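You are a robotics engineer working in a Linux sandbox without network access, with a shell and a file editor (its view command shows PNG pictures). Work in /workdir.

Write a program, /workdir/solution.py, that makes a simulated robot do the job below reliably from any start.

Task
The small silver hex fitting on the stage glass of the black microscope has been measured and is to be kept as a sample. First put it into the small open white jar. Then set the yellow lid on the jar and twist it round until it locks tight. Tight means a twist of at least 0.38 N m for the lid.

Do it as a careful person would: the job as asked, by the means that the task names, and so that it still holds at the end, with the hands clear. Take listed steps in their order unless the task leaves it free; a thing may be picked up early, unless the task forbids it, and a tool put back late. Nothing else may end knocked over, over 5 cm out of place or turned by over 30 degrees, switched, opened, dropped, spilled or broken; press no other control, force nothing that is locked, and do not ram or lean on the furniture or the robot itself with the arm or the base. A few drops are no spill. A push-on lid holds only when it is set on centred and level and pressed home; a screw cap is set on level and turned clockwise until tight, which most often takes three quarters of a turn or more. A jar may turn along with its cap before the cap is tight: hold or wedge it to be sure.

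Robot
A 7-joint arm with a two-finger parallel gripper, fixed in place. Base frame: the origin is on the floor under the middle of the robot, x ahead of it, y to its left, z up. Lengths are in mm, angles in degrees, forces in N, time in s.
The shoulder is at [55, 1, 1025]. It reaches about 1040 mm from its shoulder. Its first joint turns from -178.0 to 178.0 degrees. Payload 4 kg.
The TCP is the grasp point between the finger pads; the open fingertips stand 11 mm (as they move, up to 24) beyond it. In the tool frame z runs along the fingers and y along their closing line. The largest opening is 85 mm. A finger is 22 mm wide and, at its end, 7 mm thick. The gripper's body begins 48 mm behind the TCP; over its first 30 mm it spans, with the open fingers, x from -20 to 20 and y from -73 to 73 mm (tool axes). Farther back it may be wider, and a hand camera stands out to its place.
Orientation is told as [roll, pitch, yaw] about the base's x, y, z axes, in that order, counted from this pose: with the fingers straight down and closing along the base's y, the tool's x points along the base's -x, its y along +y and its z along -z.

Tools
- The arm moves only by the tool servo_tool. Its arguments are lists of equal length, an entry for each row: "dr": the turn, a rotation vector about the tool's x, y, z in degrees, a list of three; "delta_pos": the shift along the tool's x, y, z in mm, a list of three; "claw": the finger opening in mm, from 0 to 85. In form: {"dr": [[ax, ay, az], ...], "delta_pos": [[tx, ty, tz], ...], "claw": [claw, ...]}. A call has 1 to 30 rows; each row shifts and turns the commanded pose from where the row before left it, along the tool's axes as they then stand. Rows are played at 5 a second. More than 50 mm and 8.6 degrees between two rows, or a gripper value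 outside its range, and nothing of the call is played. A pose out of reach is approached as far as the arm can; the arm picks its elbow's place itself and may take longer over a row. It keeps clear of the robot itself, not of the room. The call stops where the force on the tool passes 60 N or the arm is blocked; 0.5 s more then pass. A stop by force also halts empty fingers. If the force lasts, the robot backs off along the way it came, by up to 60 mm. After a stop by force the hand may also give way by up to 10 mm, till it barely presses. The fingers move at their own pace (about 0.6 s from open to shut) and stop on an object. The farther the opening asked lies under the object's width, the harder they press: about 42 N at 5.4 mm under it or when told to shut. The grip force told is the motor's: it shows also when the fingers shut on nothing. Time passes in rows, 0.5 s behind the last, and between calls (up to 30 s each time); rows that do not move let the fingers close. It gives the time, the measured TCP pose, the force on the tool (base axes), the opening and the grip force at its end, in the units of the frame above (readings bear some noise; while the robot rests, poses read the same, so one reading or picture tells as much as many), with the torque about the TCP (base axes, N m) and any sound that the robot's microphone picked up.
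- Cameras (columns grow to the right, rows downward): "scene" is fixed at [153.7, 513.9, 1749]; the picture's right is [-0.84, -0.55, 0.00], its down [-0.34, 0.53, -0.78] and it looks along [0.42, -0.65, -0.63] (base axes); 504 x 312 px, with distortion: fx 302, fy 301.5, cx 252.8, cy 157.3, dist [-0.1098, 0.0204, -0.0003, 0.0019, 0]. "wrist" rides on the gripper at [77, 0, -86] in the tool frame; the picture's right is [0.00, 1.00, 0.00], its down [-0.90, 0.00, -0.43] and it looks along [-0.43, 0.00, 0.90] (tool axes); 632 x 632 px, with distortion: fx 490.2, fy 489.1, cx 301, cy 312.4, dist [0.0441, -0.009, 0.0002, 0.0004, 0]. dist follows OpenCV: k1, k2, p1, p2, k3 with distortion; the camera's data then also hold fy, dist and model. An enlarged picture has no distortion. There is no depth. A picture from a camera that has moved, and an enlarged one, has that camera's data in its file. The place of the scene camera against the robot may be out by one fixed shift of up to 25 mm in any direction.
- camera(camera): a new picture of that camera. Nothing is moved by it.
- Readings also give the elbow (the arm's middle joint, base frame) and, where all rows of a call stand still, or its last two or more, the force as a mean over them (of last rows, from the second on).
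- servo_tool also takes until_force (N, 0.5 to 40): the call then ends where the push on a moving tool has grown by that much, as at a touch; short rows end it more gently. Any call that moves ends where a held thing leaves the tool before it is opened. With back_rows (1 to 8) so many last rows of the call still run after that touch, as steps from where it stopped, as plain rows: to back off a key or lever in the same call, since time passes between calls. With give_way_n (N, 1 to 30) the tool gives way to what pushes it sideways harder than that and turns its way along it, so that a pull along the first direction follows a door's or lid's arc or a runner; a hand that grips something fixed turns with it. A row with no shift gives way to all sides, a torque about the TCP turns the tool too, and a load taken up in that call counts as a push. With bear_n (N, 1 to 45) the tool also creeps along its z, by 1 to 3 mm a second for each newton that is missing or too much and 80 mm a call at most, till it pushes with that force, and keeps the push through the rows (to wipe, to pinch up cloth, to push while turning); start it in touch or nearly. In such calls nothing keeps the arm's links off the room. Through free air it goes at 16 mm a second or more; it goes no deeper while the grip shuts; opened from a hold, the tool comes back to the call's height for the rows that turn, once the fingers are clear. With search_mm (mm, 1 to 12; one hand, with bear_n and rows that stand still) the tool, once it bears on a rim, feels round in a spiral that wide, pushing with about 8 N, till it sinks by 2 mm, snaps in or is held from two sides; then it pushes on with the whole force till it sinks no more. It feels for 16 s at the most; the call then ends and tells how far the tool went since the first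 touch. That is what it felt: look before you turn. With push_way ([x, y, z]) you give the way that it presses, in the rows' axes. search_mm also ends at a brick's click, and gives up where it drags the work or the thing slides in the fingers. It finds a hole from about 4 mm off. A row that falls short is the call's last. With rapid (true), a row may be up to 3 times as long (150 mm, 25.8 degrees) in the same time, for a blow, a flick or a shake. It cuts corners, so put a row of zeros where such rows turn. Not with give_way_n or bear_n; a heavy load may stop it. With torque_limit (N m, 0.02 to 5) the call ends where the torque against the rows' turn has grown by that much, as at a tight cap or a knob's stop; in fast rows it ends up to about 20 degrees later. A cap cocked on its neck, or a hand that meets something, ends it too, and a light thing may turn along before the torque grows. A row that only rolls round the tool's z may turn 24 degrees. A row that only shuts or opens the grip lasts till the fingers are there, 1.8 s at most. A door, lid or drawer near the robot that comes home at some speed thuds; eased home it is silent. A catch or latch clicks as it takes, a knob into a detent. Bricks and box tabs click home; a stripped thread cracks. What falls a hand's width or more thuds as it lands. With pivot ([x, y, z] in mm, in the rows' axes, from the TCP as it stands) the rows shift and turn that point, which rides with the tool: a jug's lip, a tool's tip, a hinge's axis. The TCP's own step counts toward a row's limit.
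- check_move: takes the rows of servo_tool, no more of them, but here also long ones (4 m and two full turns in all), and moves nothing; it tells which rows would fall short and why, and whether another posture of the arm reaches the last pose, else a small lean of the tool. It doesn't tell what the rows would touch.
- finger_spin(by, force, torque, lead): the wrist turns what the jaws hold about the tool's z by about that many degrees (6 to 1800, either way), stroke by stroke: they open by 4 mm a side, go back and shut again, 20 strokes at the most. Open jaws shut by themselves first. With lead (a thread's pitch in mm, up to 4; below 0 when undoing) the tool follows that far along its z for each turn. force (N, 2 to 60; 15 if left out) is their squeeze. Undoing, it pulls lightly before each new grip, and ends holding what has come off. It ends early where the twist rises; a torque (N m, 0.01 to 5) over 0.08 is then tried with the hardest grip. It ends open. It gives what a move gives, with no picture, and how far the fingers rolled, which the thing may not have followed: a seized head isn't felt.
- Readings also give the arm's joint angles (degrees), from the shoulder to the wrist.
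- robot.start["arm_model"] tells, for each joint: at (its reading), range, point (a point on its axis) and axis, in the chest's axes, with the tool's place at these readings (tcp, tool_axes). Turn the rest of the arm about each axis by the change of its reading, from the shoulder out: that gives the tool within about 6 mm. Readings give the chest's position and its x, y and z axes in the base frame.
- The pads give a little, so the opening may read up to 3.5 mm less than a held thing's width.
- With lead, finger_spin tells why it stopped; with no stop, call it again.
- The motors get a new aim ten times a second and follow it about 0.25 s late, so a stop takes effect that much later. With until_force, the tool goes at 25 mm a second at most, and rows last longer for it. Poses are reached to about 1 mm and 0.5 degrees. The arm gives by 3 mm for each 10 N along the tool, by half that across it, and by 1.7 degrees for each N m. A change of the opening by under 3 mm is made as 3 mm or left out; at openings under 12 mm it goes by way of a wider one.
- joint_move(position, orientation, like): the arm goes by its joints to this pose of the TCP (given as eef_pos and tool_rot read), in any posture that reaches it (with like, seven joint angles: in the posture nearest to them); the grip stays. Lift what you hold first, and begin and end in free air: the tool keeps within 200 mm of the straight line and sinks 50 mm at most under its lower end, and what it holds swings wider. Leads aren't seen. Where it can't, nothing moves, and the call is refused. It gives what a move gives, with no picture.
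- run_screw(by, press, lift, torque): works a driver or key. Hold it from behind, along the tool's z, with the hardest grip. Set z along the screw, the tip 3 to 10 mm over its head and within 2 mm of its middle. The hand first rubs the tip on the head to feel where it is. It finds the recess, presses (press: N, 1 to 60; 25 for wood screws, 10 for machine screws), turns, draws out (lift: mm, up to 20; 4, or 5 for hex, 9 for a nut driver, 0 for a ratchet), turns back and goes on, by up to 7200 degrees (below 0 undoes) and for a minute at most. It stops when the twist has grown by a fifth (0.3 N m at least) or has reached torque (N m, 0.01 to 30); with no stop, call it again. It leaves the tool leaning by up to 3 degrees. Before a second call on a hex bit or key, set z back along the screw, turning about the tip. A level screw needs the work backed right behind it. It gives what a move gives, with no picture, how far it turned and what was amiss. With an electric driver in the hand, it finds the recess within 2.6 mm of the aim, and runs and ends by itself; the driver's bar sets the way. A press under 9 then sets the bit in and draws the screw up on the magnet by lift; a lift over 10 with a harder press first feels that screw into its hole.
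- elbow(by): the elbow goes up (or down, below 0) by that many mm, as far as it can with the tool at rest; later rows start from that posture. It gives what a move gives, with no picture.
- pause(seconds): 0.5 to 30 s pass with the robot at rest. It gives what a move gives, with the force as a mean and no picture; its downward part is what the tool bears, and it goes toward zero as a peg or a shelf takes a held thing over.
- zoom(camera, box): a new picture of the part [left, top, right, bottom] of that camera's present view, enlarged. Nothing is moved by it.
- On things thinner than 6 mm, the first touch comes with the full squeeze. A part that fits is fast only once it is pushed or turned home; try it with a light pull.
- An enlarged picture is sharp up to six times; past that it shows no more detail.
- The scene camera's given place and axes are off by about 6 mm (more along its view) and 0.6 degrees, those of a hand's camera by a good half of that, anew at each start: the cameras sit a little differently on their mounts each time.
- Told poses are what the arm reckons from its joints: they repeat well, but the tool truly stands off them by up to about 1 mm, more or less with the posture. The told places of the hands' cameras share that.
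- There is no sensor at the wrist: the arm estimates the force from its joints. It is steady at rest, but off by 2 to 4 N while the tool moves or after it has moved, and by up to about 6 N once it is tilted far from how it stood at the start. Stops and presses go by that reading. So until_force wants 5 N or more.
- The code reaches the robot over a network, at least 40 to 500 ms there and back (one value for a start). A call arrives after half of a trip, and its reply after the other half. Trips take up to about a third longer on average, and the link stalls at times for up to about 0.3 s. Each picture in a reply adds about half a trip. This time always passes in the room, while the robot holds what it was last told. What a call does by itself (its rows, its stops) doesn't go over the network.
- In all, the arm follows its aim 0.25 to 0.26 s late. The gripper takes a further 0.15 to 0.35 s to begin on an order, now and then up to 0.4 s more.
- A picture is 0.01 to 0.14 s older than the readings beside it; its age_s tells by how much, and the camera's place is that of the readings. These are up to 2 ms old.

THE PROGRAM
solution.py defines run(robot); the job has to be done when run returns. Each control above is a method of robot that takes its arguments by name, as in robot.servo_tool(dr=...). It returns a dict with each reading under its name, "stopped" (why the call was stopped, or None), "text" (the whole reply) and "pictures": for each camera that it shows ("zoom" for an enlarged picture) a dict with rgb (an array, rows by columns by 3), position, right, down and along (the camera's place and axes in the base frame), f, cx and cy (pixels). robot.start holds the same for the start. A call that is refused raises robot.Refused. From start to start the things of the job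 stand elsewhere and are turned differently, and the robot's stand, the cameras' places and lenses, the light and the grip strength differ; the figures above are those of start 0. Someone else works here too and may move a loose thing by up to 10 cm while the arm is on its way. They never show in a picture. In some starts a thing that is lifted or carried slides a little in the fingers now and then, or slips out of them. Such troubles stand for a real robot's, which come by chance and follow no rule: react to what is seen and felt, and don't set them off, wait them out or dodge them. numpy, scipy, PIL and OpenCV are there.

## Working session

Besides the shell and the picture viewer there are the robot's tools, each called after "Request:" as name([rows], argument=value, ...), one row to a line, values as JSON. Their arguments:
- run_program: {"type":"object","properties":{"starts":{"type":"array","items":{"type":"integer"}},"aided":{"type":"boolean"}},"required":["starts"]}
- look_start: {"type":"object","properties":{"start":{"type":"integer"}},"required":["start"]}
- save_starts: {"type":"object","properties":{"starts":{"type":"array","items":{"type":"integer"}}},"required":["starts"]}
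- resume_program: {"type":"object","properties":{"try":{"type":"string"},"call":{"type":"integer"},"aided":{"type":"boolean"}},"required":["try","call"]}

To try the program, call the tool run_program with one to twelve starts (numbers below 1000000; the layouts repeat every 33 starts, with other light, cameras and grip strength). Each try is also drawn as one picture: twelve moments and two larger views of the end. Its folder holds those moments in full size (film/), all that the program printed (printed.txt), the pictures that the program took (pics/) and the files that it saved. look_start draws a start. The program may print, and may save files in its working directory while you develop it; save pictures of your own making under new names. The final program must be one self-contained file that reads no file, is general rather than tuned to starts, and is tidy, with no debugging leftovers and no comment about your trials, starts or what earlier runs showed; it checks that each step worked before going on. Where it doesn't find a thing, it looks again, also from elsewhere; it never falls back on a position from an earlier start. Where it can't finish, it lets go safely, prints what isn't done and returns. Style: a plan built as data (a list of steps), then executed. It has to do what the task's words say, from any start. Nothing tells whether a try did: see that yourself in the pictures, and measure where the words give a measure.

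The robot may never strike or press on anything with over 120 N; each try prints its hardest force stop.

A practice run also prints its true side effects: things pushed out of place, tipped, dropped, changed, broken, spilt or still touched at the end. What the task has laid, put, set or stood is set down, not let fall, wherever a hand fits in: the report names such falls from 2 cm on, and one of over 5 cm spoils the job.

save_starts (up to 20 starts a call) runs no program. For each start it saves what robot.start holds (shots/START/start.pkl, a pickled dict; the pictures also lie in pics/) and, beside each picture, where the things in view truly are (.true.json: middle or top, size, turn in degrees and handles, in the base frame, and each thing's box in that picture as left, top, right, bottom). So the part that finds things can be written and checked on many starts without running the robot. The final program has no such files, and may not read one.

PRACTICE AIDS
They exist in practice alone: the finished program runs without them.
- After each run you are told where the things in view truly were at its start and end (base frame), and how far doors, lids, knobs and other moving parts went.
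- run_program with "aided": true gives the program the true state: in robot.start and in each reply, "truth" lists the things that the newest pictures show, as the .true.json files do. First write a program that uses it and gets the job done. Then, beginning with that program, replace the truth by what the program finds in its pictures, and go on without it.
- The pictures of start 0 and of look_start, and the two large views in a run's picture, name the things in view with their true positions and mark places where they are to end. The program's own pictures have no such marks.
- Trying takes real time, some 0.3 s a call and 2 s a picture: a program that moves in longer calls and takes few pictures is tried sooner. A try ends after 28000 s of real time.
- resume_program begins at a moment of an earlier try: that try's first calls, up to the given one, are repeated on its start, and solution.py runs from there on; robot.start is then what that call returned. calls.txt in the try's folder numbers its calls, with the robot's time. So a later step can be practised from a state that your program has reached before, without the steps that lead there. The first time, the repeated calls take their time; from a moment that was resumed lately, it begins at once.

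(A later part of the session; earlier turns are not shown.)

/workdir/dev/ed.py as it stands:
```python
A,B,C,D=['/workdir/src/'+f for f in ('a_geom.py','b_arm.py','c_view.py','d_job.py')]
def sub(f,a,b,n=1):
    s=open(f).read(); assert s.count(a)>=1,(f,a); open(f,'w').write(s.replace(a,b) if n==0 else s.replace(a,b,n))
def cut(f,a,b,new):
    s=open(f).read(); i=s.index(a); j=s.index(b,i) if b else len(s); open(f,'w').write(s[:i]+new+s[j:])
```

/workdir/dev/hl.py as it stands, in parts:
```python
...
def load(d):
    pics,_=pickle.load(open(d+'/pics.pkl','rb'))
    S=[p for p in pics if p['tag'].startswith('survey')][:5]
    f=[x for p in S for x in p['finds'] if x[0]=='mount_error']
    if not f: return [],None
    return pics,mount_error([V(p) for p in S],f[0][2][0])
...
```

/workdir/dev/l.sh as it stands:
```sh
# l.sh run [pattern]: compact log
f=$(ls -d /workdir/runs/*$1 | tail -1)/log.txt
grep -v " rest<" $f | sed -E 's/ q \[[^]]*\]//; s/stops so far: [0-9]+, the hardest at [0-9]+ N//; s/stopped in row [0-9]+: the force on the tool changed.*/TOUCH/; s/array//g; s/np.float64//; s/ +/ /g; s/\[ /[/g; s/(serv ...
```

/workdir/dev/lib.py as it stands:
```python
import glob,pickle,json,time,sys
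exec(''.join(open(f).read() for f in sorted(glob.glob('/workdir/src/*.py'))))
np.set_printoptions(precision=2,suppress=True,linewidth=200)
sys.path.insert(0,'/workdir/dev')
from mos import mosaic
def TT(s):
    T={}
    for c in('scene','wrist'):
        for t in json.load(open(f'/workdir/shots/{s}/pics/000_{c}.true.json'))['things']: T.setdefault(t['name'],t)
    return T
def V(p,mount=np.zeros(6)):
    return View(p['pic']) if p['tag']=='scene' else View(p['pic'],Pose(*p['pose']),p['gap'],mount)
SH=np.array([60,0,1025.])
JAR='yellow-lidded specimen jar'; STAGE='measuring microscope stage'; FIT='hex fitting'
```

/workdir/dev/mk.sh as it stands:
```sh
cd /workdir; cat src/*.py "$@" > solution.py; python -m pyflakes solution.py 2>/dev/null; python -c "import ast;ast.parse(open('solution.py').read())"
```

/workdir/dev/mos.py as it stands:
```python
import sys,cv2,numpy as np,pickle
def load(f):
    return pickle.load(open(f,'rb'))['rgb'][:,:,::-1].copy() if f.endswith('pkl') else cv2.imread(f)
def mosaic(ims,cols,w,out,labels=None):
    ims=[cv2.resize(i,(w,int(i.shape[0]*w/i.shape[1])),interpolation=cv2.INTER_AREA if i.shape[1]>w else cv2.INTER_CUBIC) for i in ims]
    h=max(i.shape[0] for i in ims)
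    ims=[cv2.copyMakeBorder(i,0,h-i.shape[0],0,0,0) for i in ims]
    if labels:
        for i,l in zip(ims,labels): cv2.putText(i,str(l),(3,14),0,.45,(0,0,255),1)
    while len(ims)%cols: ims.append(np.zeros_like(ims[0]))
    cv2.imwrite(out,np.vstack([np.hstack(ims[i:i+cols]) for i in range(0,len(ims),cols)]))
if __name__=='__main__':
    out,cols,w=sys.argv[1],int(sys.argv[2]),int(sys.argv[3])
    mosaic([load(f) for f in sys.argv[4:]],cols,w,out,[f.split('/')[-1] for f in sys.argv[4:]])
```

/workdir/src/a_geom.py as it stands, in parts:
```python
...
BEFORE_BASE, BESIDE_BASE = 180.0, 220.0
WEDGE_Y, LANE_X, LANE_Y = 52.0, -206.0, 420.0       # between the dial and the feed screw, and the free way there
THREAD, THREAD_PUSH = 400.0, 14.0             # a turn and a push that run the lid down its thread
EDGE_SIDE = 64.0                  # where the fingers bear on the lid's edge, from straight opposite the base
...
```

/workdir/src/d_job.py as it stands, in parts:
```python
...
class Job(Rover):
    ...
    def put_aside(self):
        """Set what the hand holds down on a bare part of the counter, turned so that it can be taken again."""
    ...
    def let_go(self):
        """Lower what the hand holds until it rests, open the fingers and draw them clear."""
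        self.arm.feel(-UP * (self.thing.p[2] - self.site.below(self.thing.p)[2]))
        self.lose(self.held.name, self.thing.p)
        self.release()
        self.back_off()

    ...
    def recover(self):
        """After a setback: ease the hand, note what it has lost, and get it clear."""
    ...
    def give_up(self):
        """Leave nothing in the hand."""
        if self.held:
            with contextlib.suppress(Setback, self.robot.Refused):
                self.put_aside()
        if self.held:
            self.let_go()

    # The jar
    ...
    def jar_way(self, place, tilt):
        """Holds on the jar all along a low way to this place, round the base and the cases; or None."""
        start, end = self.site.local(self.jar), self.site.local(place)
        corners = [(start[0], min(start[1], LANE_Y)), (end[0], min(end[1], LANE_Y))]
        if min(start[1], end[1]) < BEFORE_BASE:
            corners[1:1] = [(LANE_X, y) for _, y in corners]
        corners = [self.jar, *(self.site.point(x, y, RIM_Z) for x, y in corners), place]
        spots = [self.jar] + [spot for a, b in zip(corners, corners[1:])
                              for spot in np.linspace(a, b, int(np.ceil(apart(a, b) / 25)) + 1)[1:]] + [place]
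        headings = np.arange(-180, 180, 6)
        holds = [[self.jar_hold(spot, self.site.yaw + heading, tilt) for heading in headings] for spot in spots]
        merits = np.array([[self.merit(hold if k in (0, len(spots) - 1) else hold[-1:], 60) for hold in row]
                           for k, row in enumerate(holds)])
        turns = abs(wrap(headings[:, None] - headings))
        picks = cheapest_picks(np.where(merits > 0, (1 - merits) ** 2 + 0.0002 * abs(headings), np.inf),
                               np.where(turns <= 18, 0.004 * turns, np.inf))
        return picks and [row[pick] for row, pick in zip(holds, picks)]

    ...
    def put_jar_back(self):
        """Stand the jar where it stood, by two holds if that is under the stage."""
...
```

Request:
run_program(starts=[19,20,22,23,24,25,26], aided=true)

```text
start 19: the program ran to its end; ended at 602 s after 291 calls; force stops 0; side effects: none; picture: runs/077_start19/film.png
truly, at the start (base frame, mm): hex fitting middle [473.0, -764.0, 1155.0], turned 77.0 degrees; yellow-lidded specimen jar middle [535.0, -526.0, 943.0], turned 138.0 degrees; lid middle [580.0, -269.0, 921.0], turned -135.0 degrees; outside micrometer middle [788.0, -201.0, 935.0], turned -135.0 degrees; micrometer case middle [792.0, -198.0, 926.0], turned -135.0 degrees
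truly, at the end (base frame, mm): yellow-lidded specimen jar middle [544.0, -517.0, 943.0], turned -146.0 degrees; lid middle [544.0, -517.0, 968.0], turned 105.0 degrees; measuring microscope lamp dial middle [425.0, -552.0, 978.0], turned to 180.0 degrees (shut 0.0, open 180.0); instrument case middle [771.0, -573.0, 944.0], turned -135.0 degrees; measuring microscope cross slide middle [452.0, -735.0, 1062.0], slid to 0.0 (shut -20.0, open 20.0); measuring microscope stage middle [452.0, -736.0, 1114.0], slid to 0.0 (shut -20.0, open 20.0); measuring microscope front feed screw middle [291.0, -662.0, 1062.0], turned to 0.0 degrees (shut -3600.0, open 3600.0); micrometer case middle [792.0, -198.0, 926.0], turned -135.0 degrees
truly, parts that move: measuring microscope lamp dial turns from 0 (shut) to 180 (open) degrees: 180 at the start, 180 to 180 on the way, 180 at the end; third counter unit shallow drawer slides from 0 (shut) to 394 (open) mm: 0 at the start, 0 to 0 on the way, 0 at the end; measuring microscope cross slide slides from -20 (shut) to 20 (open) mm: 0 at the start, 0 to 0 on the way, 0 at the end; measuring microscope stage slides from -20 (shut) to 20 (open) mm: 0 at the start, 0 to 0 on the way, 0 at the end; measuring microscope front feed screw turns from -3600 (shut) to 3600 (open) degrees: 0 at the start, 0 to 0 on the way, 0 at the end; measuring microscope head slides from 0 (shut) to 40 (open) mm: 10 at the start, 10 to 10 on the way, 10 at the end; measuring microscope side feed screw turns from -3600 (shut) to 3600 (open) degrees: 0 at the start, 0 to 0 on the way, 0 at the end; fourth counter unit shallow drawer slides from 0 (shut) to 394 (open) mm: 0 at the start, 0 to 0 on the way, 0 at the end

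start 20: the program ran to its end; ended at 390 s after 207 calls; force stops 0; side effects: none; picture: runs/077_start20/film.png
truly, at the start (base frame, mm): hex fitting middle [754.0, 35.0, 1155.0], turned -176.0 degrees; yellow-lidded specimen jar middle [622.0, 175.0, 943.0], turned -63.0 degrees; measuring microscope lamp dial middle [623.0, 0.0, 978.0], turned to 180.0 degrees (shut 0.0, open 180.0); measuring microscope front feed screw middle [733.0, -134.0, 1062.0], turned to 0.0 degrees (shut -3600.0, open 3600.0); measuring microscope stage middle [807.0, 28.0, 1114.0], slid to 0.0 (shut -20.0, open 20.0); measuring microscope cross slide middle [806.0, 27.0, 1062.0], slid to 0.0 (shut -20.0, open 20.0); lid middle [325.0, 241.0, 921.0], turned -45.0 degrees
truly, at the end (base frame, mm): yellow-lidded specimen jar middle [676.0, 251.0, 943.0], turned 71.0 degrees; lid middle [676.0, 251.0, 968.0], turned -163.0 degrees; instrument case middle [629.0, 432.0, 944.0], turned -45.0 degrees; measuring microscope lamp dial middle [623.0, 0.0, 978.0], turned to 180.0 degrees (shut 0.0, open 180.0); measuring microscope cross slide middle [806.0, 27.0, 1062.0], slid to 0.0 (shut -20.0, open 20.0); measuring microscope stage middle [807.0, 28.0, 1114.0], slid to 0.0 (shut -20.0, open 20.0); measuring microscope head middle [838.0, 60.0, 1423.0], slid to 10.0 (shut 0.0, open 40.0)
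truly, parts that move: measuring microscope lamp dial turns from 0 (shut) to 180 (open) degrees: 180 at the start, 180 to 180 on the way, 180 at the end; measuring microscope front feed screw turns from -3600 (shut) to 3600 (open) degrees: 0 at the start, 0 to 0 on the way, 0 at the end; measuring microscope stage slides from -20 (shut) to 20 (open) mm: 0 at the start, 0 to 0 on the way, 0 at the end; measuring microscope cross slide slides from -20 (shut) to 20 (open) mm: 0 at the start, 0 to 0 on the way, 0 at the end; measuring microscope head slides from 0 (shut) to 40 (open) mm: 10 at the start, 10 to 10 on the way, 10 at the end; third counter unit shallow drawer slides from 0 (shut) to 394 (open) mm: 0 at the start, 0 to 0 on the way, 0 at the end; measuring microscope side feed screw turns from -3600 (shut) to 3600 (open) degrees: 0 at the start, 0 to 0 on the way, 0 at the end; fourth counter unit shallow drawer slides from 0 (shut) to 394 (open) mm: 0 at the start, 0 to 0 on the way, 0 at the end

start 22: the program ran to its end; ended at 477 s after 224 calls; force stops 0; side effects: none; picture: runs/077_start22/film.png
truly, at the start (base frame, mm): hex fitting middle [507.0, 450.0, 1155.0], turned -92.0 degrees; yellow-lidded specimen jar middle [214.0, 570.0, 943.0], turned -121.0 degrees; measuring microscope front feed screw middle [513.0, 324.0, 1062.0], turned to 0.0 degrees (shut -3600.0, open 3600.0); measuring microscope lamp dial middle [340.0, 341.0, 978.0], turned to 180.0 degrees (shut 0.0, open 180.0)
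truly, at the end (base frame, mm): yellow-lidded specimen jar middle [201.0, 570.0, 943.0], turned 34.0 degrees; lid middle [201.0, 570.0, 968.0], turned 129.0 degrees; instrument case middle [106.0, 614.0, 944.0], turned -2.0 degrees; measuring microscope cross slide middle [450.0, 489.0, 1062.0], slid to 0.0 (shut -20.0, open 20.0); measuring microscope stage middle [451.0, 490.0, 1114.0], slid to 0.0 (shut -20.0, open 20.0); instrument case middle [-90.0, 563.0, 927.0], turned -3.0 degrees; measuring microscope lamp dial middle [340.0, 341.0, 978.0], turned to 180.0 degrees (shut 0.0, open 180.0); micrometer case middle [-170.0, 363.0, 926.0], turned 0.0 degrees; measuring microscope front feed screw middle [513.0, 324.0, 1062.0], turned to 0.0 degrees (shut -3600.0, open 3600.0); outside micrometer middle [-165.0, 363.0, 935.0], turned 0.0 degrees; measuring microscope head middle [450.0, 535.0, 1423.0], slid to 10.0 (shut 0.0, open 40.0)
truly, parts that move: measuring microscope front feed screw turns from -3600 (shut) to 3600 (open) degrees: 0 at the start, 0 to 0 on the way, 0 at the end; measuring microscope lamp dial turns from 0 (shut) to 180 (open) degrees: 180 at the start, 180 to 180 on the way, 180 at the end; measuring microscope stage slides from -20 (shut) to 20 (open) mm: 0 at the start, 0 to 0 on the way, 0 at the end; measuring microscope head slides from 0 (shut) to 40 (open) mm: 10 at the start, 10 to 10 on the way, 10 at the end; measuring microscope cross slide slides from -20 (shut) to 20 (open) mm: 0 at the start, 0 to 0 on the way, 0 at the end; measuring microscope side feed screw turns from -3600 (shut) to 3600 (open) degrees: 0 at the start, 0 to 0 on the way, 0 at the end; fourth counter unit shallow drawer slides from 0 (shut) to 394 (open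) mm: 0 at the start, 0 to 0 on the way, 0 at the end

start 23: the program ran to its end; ended at 424 s after 243 calls; force stops 0; side effects: none; picture: runs/077_start23/film.png
truly, at the start (base frame, mm): hex fitting middle [736.0, -191.0, 1155.0], turned -17.0 degrees; yellow-lidded specimen jar middle [505.0, -47.0, 943.0], turned -93.0 degrees; measuring microscope lamp dial middle [591.0, -140.0, 978.0], turned to 180.0 degrees (shut 0.0, open 180.0); lid middle [550.0, 139.0, 921.0], turned -90.0 degrees; measuring microscope front feed screw middle [574.0, -313.0, 1062.0], turned to 0.0 degrees (shut -3600.0, open 3600.0); measuring microscope stage middle [740.0, -251.0, 1114.0], slid to 0.0 (shut -20.0, open 20.0); measuring microscope cross slide middle [739.0, -250.0, 1062.0], slid to 0.0 (shut -20.0, open 20.0)
truly, at the end (base frame, mm): yellow-lidded specimen jar middle [531.0, 32.0, 943.0], turned 123.0 degrees; lid middle [531.0, 32.0, 968.0], turned -147.0 degrees; measuring microscope lamp dial middle [591.0, -140.0, 978.0], turned to 180.0 degrees (shut 0.0, open 180.0); measuring microscope front feed screw middle [574.0, -313.0, 1062.0], turned to 0.0 degrees (shut -3600.0, open 3600.0); measuring microscope cross slide middle [739.0, -250.0, 1062.0], slid to 0.0 (shut -20.0, open 20.0); measuring microscope stage middle [740.0, -251.0, 1114.0], slid to 0.0 (shut -20.0, open 20.0); micrometer case middle [650.0, 339.0, 926.0], turned -90.0 degrees; instrument case middle [900.0, 59.0, 944.0], turned -90.0 degrees
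truly, parts that move: measuring microscope lamp dial turns from 0 (shut) to 180 (open) degrees: 180 at the start, 180 to 180 on the way, 180 at the end; measuring microscope front feed screw turns from -3600 (shut) to 3600 (open) degrees: 0 at the start, 0 to 0 on the way, 0 at the end; measuring microscope stage slides from -20 (shut) to 20 (open) mm: 0 at the start, 0 to 0 on the way, 0 at the end; measuring microscope cross slide slides from -20 (shut) to 20 (open) mm: 0 at the start, 0 to 0 on the way, 0 at the end; measuring microscope head slides from 0 (shut) to 40 (open) mm: 10 at the start, 10 to 10 on the way, 10 at the end; third counter unit shallow drawer slides from 0 (shut) to 394 (open) mm: 0 at the start, 0 to 0 on the way, 0 at the end; measuring microscope side feed screw turns from -3600 (shut) to 3600 (open) degrees: 0 at the start, 0 to 0 on the way, 0 at the end; fourth counter unit shallow drawer slides from 0 (shut) to 394 (open) mm: 0 at the start, 0 to 0 on the way, 0 at the end

start 24: the program ran to its end; ended at 392 s after 173 calls; force stops 0; side effects: none; picture: runs/077_start24/film.png
truly, at the start (base frame, mm): hex fitting middle [676.0, -247.0, 1155.0], turned 23.0 degrees; yellow-lidded specimen jar middle [528.0, 19.0, 943.0], turned 165.0 degrees; measuring microscope lamp dial middle [491.0, -190.0, 978.0], turned to 180.0 degrees (shut 0.0, open 180.0); lid middle [502.0, 120.0, 921.0], turned -90.0 degrees; measuring microscope stage middle [640.0, -301.0, 1114.0], slid to 0.0 (shut -20.0, open 20.0); measuring microscope cross slide middle [639.0, -300.0, 1062.0], slid to 0.0 (shut -20.0, open 20.0); third counter unit shallow drawer middle [580.0, 55.0, 766.0], slid to 0.0 (shut 0.0, open 394.0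)
truly, at the end (base frame, mm): yellow-lidded specimen jar middle [529.0, 19.0, 943.0], turned 0.0 degrees; lid middle [529.0, 19.0, 968.0], turned -80.0 degrees; measuring microscope lamp dial middle [491.0, -190.0, 978.0], turned to 180.0 degrees (shut 0.0, open 180.0); measuring microscope cross slide middle [639.0, -300.0, 1062.0], slid to 0.0 (shut -20.0, open 20.0); third counter unit shallow drawer middle [580.0, 55.0, 766.0], slid to 0.0 (shut 0.0, open 394.0); measuring microscope stage middle [640.0, -301.0, 1114.0], slid to 0.0 (shut -20.0, open 20.0); measuring microscope front feed screw middle [474.0, -363.0, 1062.0], turned to 0.0 degrees (shut -3600.0, open 3600.0); micrometer case middle [602.0, 320.0, 926.0], turned -90.0 degrees; outside micrometer middle [602.0, 315.0, 935.0], turned -90.0 degrees; instrument case middle [852.0, 40.0, 944.0], turned -90.0 degrees; instrument case middle [802.0, 240.0, 927.0], turned -93.0 degrees
truly, parts that move: measuring microscope lamp dial turns from 0 (shut) to 180 (open) degrees: 180 at the start, 180 to 180 on the way, 180 at the end; measuring microscope stage slides from -20 (shut) to 20 (open) mm: 0 at the start, 0 to 0 on the way, 0 at the end; measuring microscope cross slide slides from -20 (shut) to 20 (open) mm: 0 at the start, 0 to 0 on the way, 0 at the end; third counter unit shallow drawer slides from 0 (shut) to 394 (open) mm: 0 at the start, 0 to 0 on the way, 0 at the end; measuring microscope head slides from 0 (shut) to 40 (open) mm: 10 at the start, 10 to 10 on the way, 10 at the end; measuring microscope front feed screw turns from -3600 (shut) to 3600 (open) degrees: 0 at the start, 0 to 0 on the way, 0 at the end; measuring microscope side feed screw turns from -3600 (shut) to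 3600 (open) degrees: 0 at the start, 0 to 0 on the way, 0 at the end; third counter unit medium drawer slides from 0 (shut) to 394 (open) mm: 0 at the start, 0 to 0 on the way, 0 at the end

start 25: the program ran to its end; ended at 366 s after 208 calls; force stops 0; side effects: none; picture: runs/077_start25/film.png
truly, at the start (base frame, mm): hex fitting middle [342.0, -761.0, 1155.0], turned -101.0 degrees; yellow-lidded specimen jar middle [389.0, -481.0, 943.0], turned 94.0 degrees; lid middle [496.0, -282.0, 921.0], turned -135.0 degrees
truly, at the end (base frame, mm): yellow-lidded specimen jar middle [462.0, -511.0, 943.0], turned -134.0 degrees; lid middle [462.0, -511.0, 968.0], turned 96.0 degrees; instrument case middle [687.0, -586.0, 944.0], turned -135.0 degrees; measuring microscope cross slide middle [310.0, -735.0, 1062.0], slid to 0.0 (shut -20.0, open 20.0); measuring microscope stage middle [311.0, -736.0, 1114.0], slid to 0.0 (shut -20.0, open 20.0); third counter unit shallow drawer middle [520.0, -442.0, 766.0], slid to 0.0 (shut 0.0, open 394.0); measuring microscope front feed screw middle [149.0, -662.0, 1062.0], turned to 0.0 degrees (shut -3600.0, open 3600.0); instrument case middle [793.0, -409.0, 927.0], turned -138.0 degrees; micrometer case middle [708.0, -211.0, 926.0], turned -135.0 degrees; outside micrometer middle [704.0, -215.0, 935.0], turned -135.0 degrees
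truly, parts that move: measuring microscope front feed screw turns from -3600 (shut) to 3600 (open) degrees: 0 at the start, 0 to 0 on the way, 0 at the end; measuring microscope lamp dial turns from 0 (shut) to 180 (open) degrees: 180 at the start, 180 to 180 on the way, 180 at the end; third counter unit shallow drawer slides from 0 (shut) to 394 (open) mm: 0 at the start, 0 to 0 on the way, 0 at the end; measuring microscope cross slide slides from -20 (shut) to 20 (open) mm: 0 at the start, 0 to 0 on the way, 0 at the end; measuring microscope stage slides from -20 (shut) to 20 (open) mm: 0 at the start, 0 to 0 on the way, 0 at the end; fourth counter unit shallow drawer slides from 0 (shut) to 394 (open) mm: 0 at the start, 0 to 0 on the way, 0 at the end; measuring microscope head slides from 0 (shut) to 40 (open) mm: 10 at the start, 10 to 10 on the way, 10 at the end; measuring microscope side feed screw turns from -3600 (shut) to 3600 (open) degrees: 0 at the start, 0 to 0 on the way, 0 at the end

start 26: the program ran to its end; ended at 609 s after 282 calls; force stops 0; side effects: none; picture: runs/077_start26/film.png
truly, at the start (base frame, mm): hex fitting middle [724.0, -268.0, 1155.0], turned 177.0 degrees; yellow-lidded specimen jar middle [506.0, -100.0, 943.0], turned -66.0 degrees; measuring microscope lamp dial middle [541.0, -190.0, 978.0], turned to 180.0 degrees (shut 0.0, open 180.0); lid middle [471.0, 120.0, 921.0], turned -90.0 degrees; measuring microscope front feed screw middle [524.0, -363.0, 1062.0], turned to 0.0 degrees (shut -3600.0, open 3600.0); measuring microscope stage middle [690.0, -301.0, 1114.0], slid to 0.0 (shut -20.0, open 20.0); measuring microscope cross slide middle [689.0, -300.0, 1062.0], slid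 to 0.0 (shut -20.0, open 20.0); instrument case middle [821.0, 40.0, 944.0], turned -90.0 degrees; third counter unit shallow drawer middle [630.0, 55.0, 766.0], slid to 0.0 (shut 0.0, open 394.0); measuring microscope head middle [735.0, -300.0, 1423.0], slid to 10.0 (shut 0.0, open 40.0)
truly, at the end (base frame, mm): yellow-lidded specimen jar middle [506.0, -77.0, 943.0], turned 124.0 degrees; lid middle [506.0, -77.0, 968.0], turned -168.0 degrees; measuring microscope lamp dial middle [541.0, -190.0, 978.0], turned to 180.0 degrees (shut 0.0, open 180.0); measuring microscope cross slide middle [689.0, -300.0, 1062.0], slid to 0.0 (shut -20.0, open 20.0); measuring microscope stage middle [690.0, -301.0, 1114.0], slid to 0.0 (shut -20.0, open 20.0); third counter unit shallow drawer middle [630.0, 55.0, 766.0], slid to 0.0 (shut 0.0, open 394.0); instrument case middle [821.0, 40.0, 944.0], turned -90.0 degrees
truly, parts that move: measuring microscope lamp dial turns from 0 (shut) to 180 (open) degrees: 180 at the start, 180 to 180 on the way, 180 at the end; measuring microscope front feed screw turns from -3600 (shut) to 3600 (open) degrees: 0 at the start, 0 to 0 on the way, 0 at the end; measuring microscope stage slides from -20 (shut) to 20 (open) mm: 0 at the start, 0 to 0 on the way, 0 at the end; measuring microscope cross slide slides from -20 (shut) to 20 (open) mm: 0 at the start, 0 to 0 on the way, 0 at the end; third counter unit shallow drawer slides from 0 (shut) to 394 (open) mm: 0 at the start, 0 to 0 on the way, 0 at the end; measuring microscope head slides from 0 (shut) to 40 (open) mm: 10 at the start, 10 to 10 on the way, 10 at the end; fourth counter unit shallow drawer slides from 0 (shut) to 394 (open) mm: 0 at the start, 0 to 0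 on the way, 0 at the end; measuring microscope side feed screw turns from -3600 (shut) to 3600 (open) degrees: 0 at the start, 0 to 0 on the way, 0 at the end
```

```bash
cd /workdir; python dev/sum.py 077 | cut -c1-600; python dev/tw.py 077 | paste - - | sed -E 's/ +/ /g; s/\t//' | cut -c1-200; grep -c REFUSED runs/077*/log.txt | tr '\n' ' '
```

```text
077_start19 fsmftptsrwttttwttB grip 43 fill 0.16 REL -96 -109 +13 DONE | T 0.35 N m. | T 0.40 N m. | T 0.37 N m. | T 0.46 N m. | T 0.32 N m. | T 0.52 N m.
077_start20 fsmfmftpfftsrwttB grip 25 fill 0.24 REL 142 126 +16 DONE | make room round the jar: the jar is not where it was | put the fitting into the jar: the jar is not where it was | T 0.51 N m. | T 0.52 N m.
077_start22 fsmftftptsrwtttB grip 38 fill 0.03,0.17 REL 109 95 +14 DONE | take the fitting: the fitting is not as it was | T 0.31 N m. | T 0.52 N m. | T 0.52 N m.
077_start23 fsfmfmftpfmftsrwttB grip 40 fill 0.2 REL 105 90 +15 DONE | make room round the jar: the jar is not where it was | put the fitting into the jar: the jar is not where it was | T 0.53 N m. | T 0.54 N m.
077_start24 fsftpmtsrwttB grip 23 fill 0.18 REL -67 -80 +13 DONE | T 0.43 N m. | T 0.52 N m.
077_start25 fsmfmftptsrwttB grip 28 fill 0.15 REL -115 -130 +15 DONE | make room round the jar: the jar is not where it was | T 0.56 N m. | T 0.52 N m.
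077_start26 fsmftpfftpffsfftpfftptsrwttB grip 28 fill 0.02,0.02,0.02,0.02,0.16 REL 83 68 +15 DONE | put the fitting into the jar:  (stopped in row 8: the held thing left the tool) | put the fitting into the jar:  (stopped in row 27: the held thing left the tool) | shift the fitting to where it can be taken:  (stopped in row 3: the held thing left the tool) | put the fitting into the jar:  (stopped in row 9: the held thing left the tool) | T 0.48 N m. | T 0.54 N m.
077_start19 z [993.1] err [0.2 1.1] REL [-96, -105] moved [-1. -2.] sink 0.2 T 9 21 35 43 | s -1 3 6 7
077_start19 z [993.3] err [0.7 1.4] REL [-105, -107] moved [-3. -2.] sink 0.9 T 14 25 37 40 46 | s -2 2 3 5 10
077_start19 z [993.1] err [0.8 0.8] REL [-107, -108] moved [-6. -4.] sink 2.5 T 8 25 37 42 19 | s -0 2 4 6 14
077_start19 z [992.9] err [0.6 1.7] REL [-108, -108] moved [-6. -6.] sink 2.9 T 15 28 40 46 50 24 | s -1 1 2 4 7 13
077_start19 z [992.7] err [0.6 1.2] REL [-108, -107] moved [-3. -4.] sink 1.3 T 13 24 32 34 | s -1 1 3 8
077_start19 z [993.4] err [0.5 0.4] REL [-107, -109] moved [-3. -2.] sink 0.4 T 19 31 42 46 52 56 | s -1 -0 0 1 2 4
077_start20 z [993.4] err [-0.8 0.6] REL [141, 127] moved [ 5. -5.] sink 1.3 T 9 17 25 32 39 45 51 56 | s -2 -1 -1 -0 1 2 4 8
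077_start20 z [991.9] err [-2.3 1.2] REL [127, 126] moved [ 5. -1.] sink 1.5 T 10 17 25 31 39 41 46 48 52 56 | s -2 -2 -2 -2 -2 -2 -1 0 2 4
077_start22 z [993.4] err [-0.6 0.2] REL [108, 101] moved [3. 1.] sink 1.4 T 8 21 31 39 | s -1 1 3 7
077_start22 z [993.5] err [-1.2 0.3] REL [101, 94] moved [ 5. -1.] sink 1.5 T 12 25 34 41 50 52 55 | s -2 -1 -1 -0 1 2 4
077_start22 z [992.5] err [-0.7 -0.2] REL [94, 95] moved [ 3. -0.] sink 1.1 T 15 26 35 43 46 53 52 | s -2 -1 -1 -1 -1 -0 0
077_start23 z [992.5] err [-0.4 1.1] REL [106, 90] moved [ 0. -6.] sink 0.7 T 12 24 33 44 53 62 | s -1 0 3 4 6 8
077_start23 z [992.6] err [-0.7 0.5] REL [90, 91] moved [-0. -2.] sink 0.0 T 18 30 37 46 50 54 58 | s -2 -1 -1 -0 0 1 1
077_start24 z [993.2] err [-0.3 0.2] REL [-68, -78] moved [-0. -4.] sink 1.6 T 14 28 35 43 50 | s -1 2 4 7 10
077_start24 z [993.7] err [-0.6 -0.1] REL [-78, -80] moved [-0. -3.] sink 1.1 T 13 27 38 46 52 54 | s -2 -1 -0 0 2 3
077_start25 z [992.4] err [-0.8 1.6] REL [-116, -129] moved [-3. -3.] sink 0.6 T 15 25 35 44 49 56 62 | s -1 0 2 3 4 6 9
077_start25 z [992.2] err [-0.4 1.6] REL [-129, -130] moved [-2. -4.] sink 0.4 T 11 24 36 46 52 62 | s -1 0 2 5 6 6
077_start26 z [993.4] err [0. 1.8] REL [83, 71] moved [-1. -5.] sink 0.9 T 15 26 37 44 48 57 | s -2 -0 1 3 4 7
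077_start26 z [993.0] err [-0.4 1.7] REL [71, 68] moved [ 0. -5.] sink 1.4 T 11 22 34 44 51 59 54 | s -2 -1 1 2 6 7 10
runs/077_start19/log.txt:0 runs/077_start20/log.txt:1 runs/077_start22/log.txt:1 runs/077_start23/log.txt:0 runs/077_start24/log.txt:0 runs/077_start25/log.txt:0 runs/077_start26/log.txt:0 
```

```bash
cd /workdir; python - <<'E'
exec(open('/workdir/dev/lib.py').read())
P=pickle.load(open('runs/077_start22/pics.pkl','rb'))[0]; last=None
for i,p in enumerate(P):
    c=[(t['centre'],t['yaw']) for t in p['truth'] or [] if t['name']=='instrument case' and t['centre'][2]>940]
    if c and c!=last: print(i,p['tag'][:30],c); last=c
E
sh dev/l.sh 077_start22 "." 150 | sed -n '/STEP make/,/STEP take the lid/p' | cut -c1-150 | grep -v "find_\|PIC" | head -60
```

```text
5 survey_counter<action [([110.0, 613.0, 944.0], 0.0)]
12 set_jar_down<move_jar<make_roo [([106.0, 614.0, 944.0], -2.0)]
STEP make room round the jar call 32
33 t92 grip<carry_jar<move_jar [63.3 375.5 1104. ] h-17.6 t9.9 r0.1 F [1.1 1.3 -0.5] Tz 0.04 g 60.1 0.1 
34 t96 swing<swing_to<go [173.7 531.6 1067.8] h41.6 t49.8 r-0.1 F [1.2 1.9 -0.9] Tz -0.06 g 60.1 0.1 
37 t100 move<carry_jar<move_jar [173.1 532.1 1017.3] h41.6 t50.1 r0.3 F [2. 1.1 -0.1] Tz 0.14 g 60.1 0.0 
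40 t105 move<settle<carry_jar [205.5 563.1 980.1] h41.8 t50.1 r-0.2 F [1.4 1.3 0.3] Tz 0.11 g 60.1 0.0 
41 t107 grip<take<carry_jar [205.4 563.1 980.3] h41.9 t50.2 r-0.2 F [0.4 1.7 0.5] Tz 0.15 g 40.3 37.9 
42 t108 move<carry_jar<move_jar [205.3 563. 992.1] h41.8 t50.1 r-0.2 F [2.9 1.6 -1.1] Tz 0.26 g 40.3 37.9 
43 t112 move<carry_jar<move_jar [116. 416.4 991.1] h119.7 t50.0 r0.1 F [2.9 0.9 1.7] Tz 0.51 g 40.3 37.9 
44 t115 feel<lower_jar<set_jar_down [115.6 416.7 981.7] h119.7 t50.3 r0.1 F [1. 1.7 2.6] Tz 0.39 g 40.3 37.4 TOUCH
45 t116 grip<release<set_jar_down [115.7 416.9 981.8] h119.8 t49.9 r-0.1 F [0.8 1.5 0.6] Tz 0.24 g 55.2 0.1 
46 t118 move<set_jar_down<move_jar [138.1 376.4 1019.6] h119.8 t49.9 r-0.1 F [0.7 1.5 2.5] Tz 0.23 g 55.2 0.0 
49 t121 move<set_jar_down<move_jar [138.4 376.4 1070.6] h119.9 t49.9 r-0.1 F [2.8 2.1 0.5] Tz 0.56 g 55.2 0.0 
STEP find the fitting call 49
50 t122 grip<seek<locate_fitting [138.4 376.3 1070.4] h119.8 t49.9 r-0.1 F [2.7 2. 0.6] Tz 0.54 g 85.3 0.0 
51 t128 swing<swing_to<go [104.6 321. 1069.6] h37.2 t10.0 r-0.3 F [1.6 2. 1.2] Tz -0.01 g 85.3 0.0 
52 joint_move REFUSED it found no way there; nothing moved swing<swing_to<go<seek<locate_fitting<action
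53 t132 move<go<seek [333.6 433.3 1242.1] h26.7 t65.2 r0.3 F [2.1 1.9 0.3] Tz 0.03 g 85.3 0.1 
 pick_out_fitting (([505. , 450.8, 1155. ]), 'axis', ([0., 0.])) [0.42] 8.2s
STEP take the fitting call 55
56 t145 grip<grasp_fitting<take_fitting [333.2 433.4 1242.1] h26.7 t65.2 r0.3 F [1.9 1.7 0.1] Tz 0.02 g 38.4 0.0 
57 t151 swing<swing_to<go [490.6 322.8 1240.6] h37.1 t10.0 r0.1 F [1.4 0.5 -0.3] Tz 0.02 g 38.4 0.0 
58 t156 swing<swing_to<go [483.9 392.6 1201.5] h70.3 t61.8 r-0.0 F [3. 2.3 0.4] Tz 0.41 g 38.4 0.0 
take the fitting: the fitting is not as it was
61 t160 recover [484. 392.7 1201.3] h70.4 t61.8 r-0.1 F [3. 2.2 0.5] Tz 0.41 g 38.4 0.1 
STEP find the fitting call 61
62 t161 grip<look_down_on_jar<locate_fitting [484. 392.7 1201.3] h70.4 t61.8 r-0.1 F [3.1 2.3 0.4] Tz 0.42 g 62.4 0.0 
63 t167 swing<swing_to<go [110.2 322.2 1240.5] h141.2 t10.2 r0.0 F [1.3 1.1 0.7] Tz -0.03 g 62.4 0.0 
64 t171 swing<swing_to<go [104.8 381.5 1029.4] h83.2 t0.1 r-0.1 F [2.1 0.9 1.2] Tz -0.01 g 62.4 0.1 
 jar_is_filled False [0.03] 0.0s
67 t174 grip<seek<locate_fitting [104.9 381.4 1029.7] h83.2 t0.1 r0.0 F [2.2 0.9 1.1] Tz -0.01 g 85.3 0.1 
68 t178 swing<swing_to<go [110. 322.7 1240.2] h36.2 t9.9 r-0.1 F [2.1 1. 0.6] Tz 0.28 g 85.3 0.1 
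69 t182 swing<swing_to<go [380.9 428.6 1242.2] h10.3 t64.8 r0.2 F [2.3 1.6 -0.7] Tz -0.15 g 85.3 0.0 
 pick_out_fitting (([444.4, 434.8, 1155. ]), 'axis', ([0., 0.])) [0.64] 0.6s
STEP take the fitting call 71
72 t187 grip<grasp_fitting<take_fitting [381. 428.1 1242.3] h10.3 t64.9 r-0.2 F [1.6 1.5 0.2] Tz -0.12 g 37.6 0.1 
73 t189 swing<swing_to<go [382.7 436.9 1201.3] h-1.6 t62.0 r0.0 F [3.1 2.7 -1.5] Tz -0.13 g 37.6 0.0 
76 t193 move<grasp_fitting<take_fitting [404.5 435.4 1187.9] h-1.6 t62.0 r0.0 F [2.2 1.6 -0.5] Tz 0.0 g 37.6 0.0 
77 t194 move<settle<grasp_fitting [430.1 434.7 1175.6] h-1.6 t62.0 r0.0 F [1.8 0.2 -0.4] Tz 0.11 g 37.6 0.2 
78 t196 grip<take<grasp_fitting [429.9 435.1 1176.2] h-1.6 t62.0 r0.0 F [1.7 0.4 -0.1] Tz 0.03 g 19.9 37.8 
79 t197 move<grasp_fitting<take_fitting [431. 435.1 1178.9] h-1.1 t62.0 r-0.0 F [2.6 1.6 -2. ] Tz -0.28 g 19.9 37.6 
80 t198 move<grasp_fitting<take_fitting [386.7 436.4 1202.9] h-1.1 t62.0 r0.0 F [2.3 1.4 -1.4] Tz 0.16 g 19.9 37.9 
STEP put the fitting into the jar call 80
81 t205 move<go<bottle_fitting [176.4 344.7 1032.9] h128.8 t62.0 r0.1 F [3. 2. 1.4] Tz 0.48 g 19.9 37.7 
84 t209 move<settle<bottle_fitting [119.4 415.8 1024. ] h128.8 t61.9 r0.1 F [0.9 3.9 -0.4] Tz 0.49 g 19.9 37.4 
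 jar_shows True [0.75] 0.0s
87 t214 feel<bottle_fitting<action [119.8 416.2 995.9] h128.8 t61.9 r0.1 F [0.2 0.6 2.4] Tz 0.08 g 19.9 37.6 
88 t215 grip<bottle_fitting<action [120.1 416.1 995.6] h128.8 t62.1 r-0.1 F [1. 0.9 1.6] Tz 0.33 g 31.9 0.0 
89 t217 move<bottle_fitting<action [119.9 416.1 1065.3] h128.9 t62.1 r-0.1 F [0.4 3. 2.3] Tz 0.37 g 31.9 0.0 
90 t219 grip<look_down_on_jar<bottle_fitting [119.9 416.1 1065.2] h128.9 t62.2 r-0.1 F [0.3 3. 2.4] Tz 0.36 g 61.9 0.1 
91 t228 swing<swing_to<go [107. 381.3 1100.4] h83.1 t0.2 r-0.1 F [1.1 -0.4 -0.4] Tz 0.06 g 61.9 0.0 
92 t229 swing<swing_to<go [106.5 380.9 1029.6] h83.1 t0.1 r-0.1 F [1.9 1.4 0.3] Tz 0.14 g 61.9 0.0 
 jar_is_filled True [0.17] 0.0s
STEP take the lid call 94
```

```bash
cd /workdir; cat > /tmp/e.py <<'E'
exec(open('dev/ed.py').read())
sub(A,'''WEDGE_Y, LANE_X, LANE_Y = 52.0, -206.0, 420.0       # between the dial and the feed screw, and the free way there
''','''WEDGE_Y, LANE_X = 52.0, -206.0    # between the dial and the feed screw, and the free way there
BARE = (0.0, 420.0)               # up to here no cases lie beside the microscope
''')
sub(D,'''        corners = [(start[0], min(start[1], LANE_Y)), (end[0], min(end[1], LANE_Y))]
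''','''        corners = [np.minimum(start[:2], BARE), np.minimum(end[:2], BARE)]
''')
sub(D,'''        """Leave nothing in the hand."""
        if self.held:
            with contextlib.suppress(Setback, self.robot.Refused):
                self.put_aside()
        if self.held:
            self.let_go()
''','''        """Leave nothing in the hand, and the jar where it stood if that can be done."""
        with contextlib.suppress(Setback, self.robot.Refused):
            if self.held:
                self.put_aside()
            if self.carried and self.jar is not None:
                self.put_jar_back()
        self.recover()
        if self.held:
            self.let_go()
''')
E
python /tmp/e.py; sh dev/mk.sh dev/harness.py
```

```text
(no output)
```

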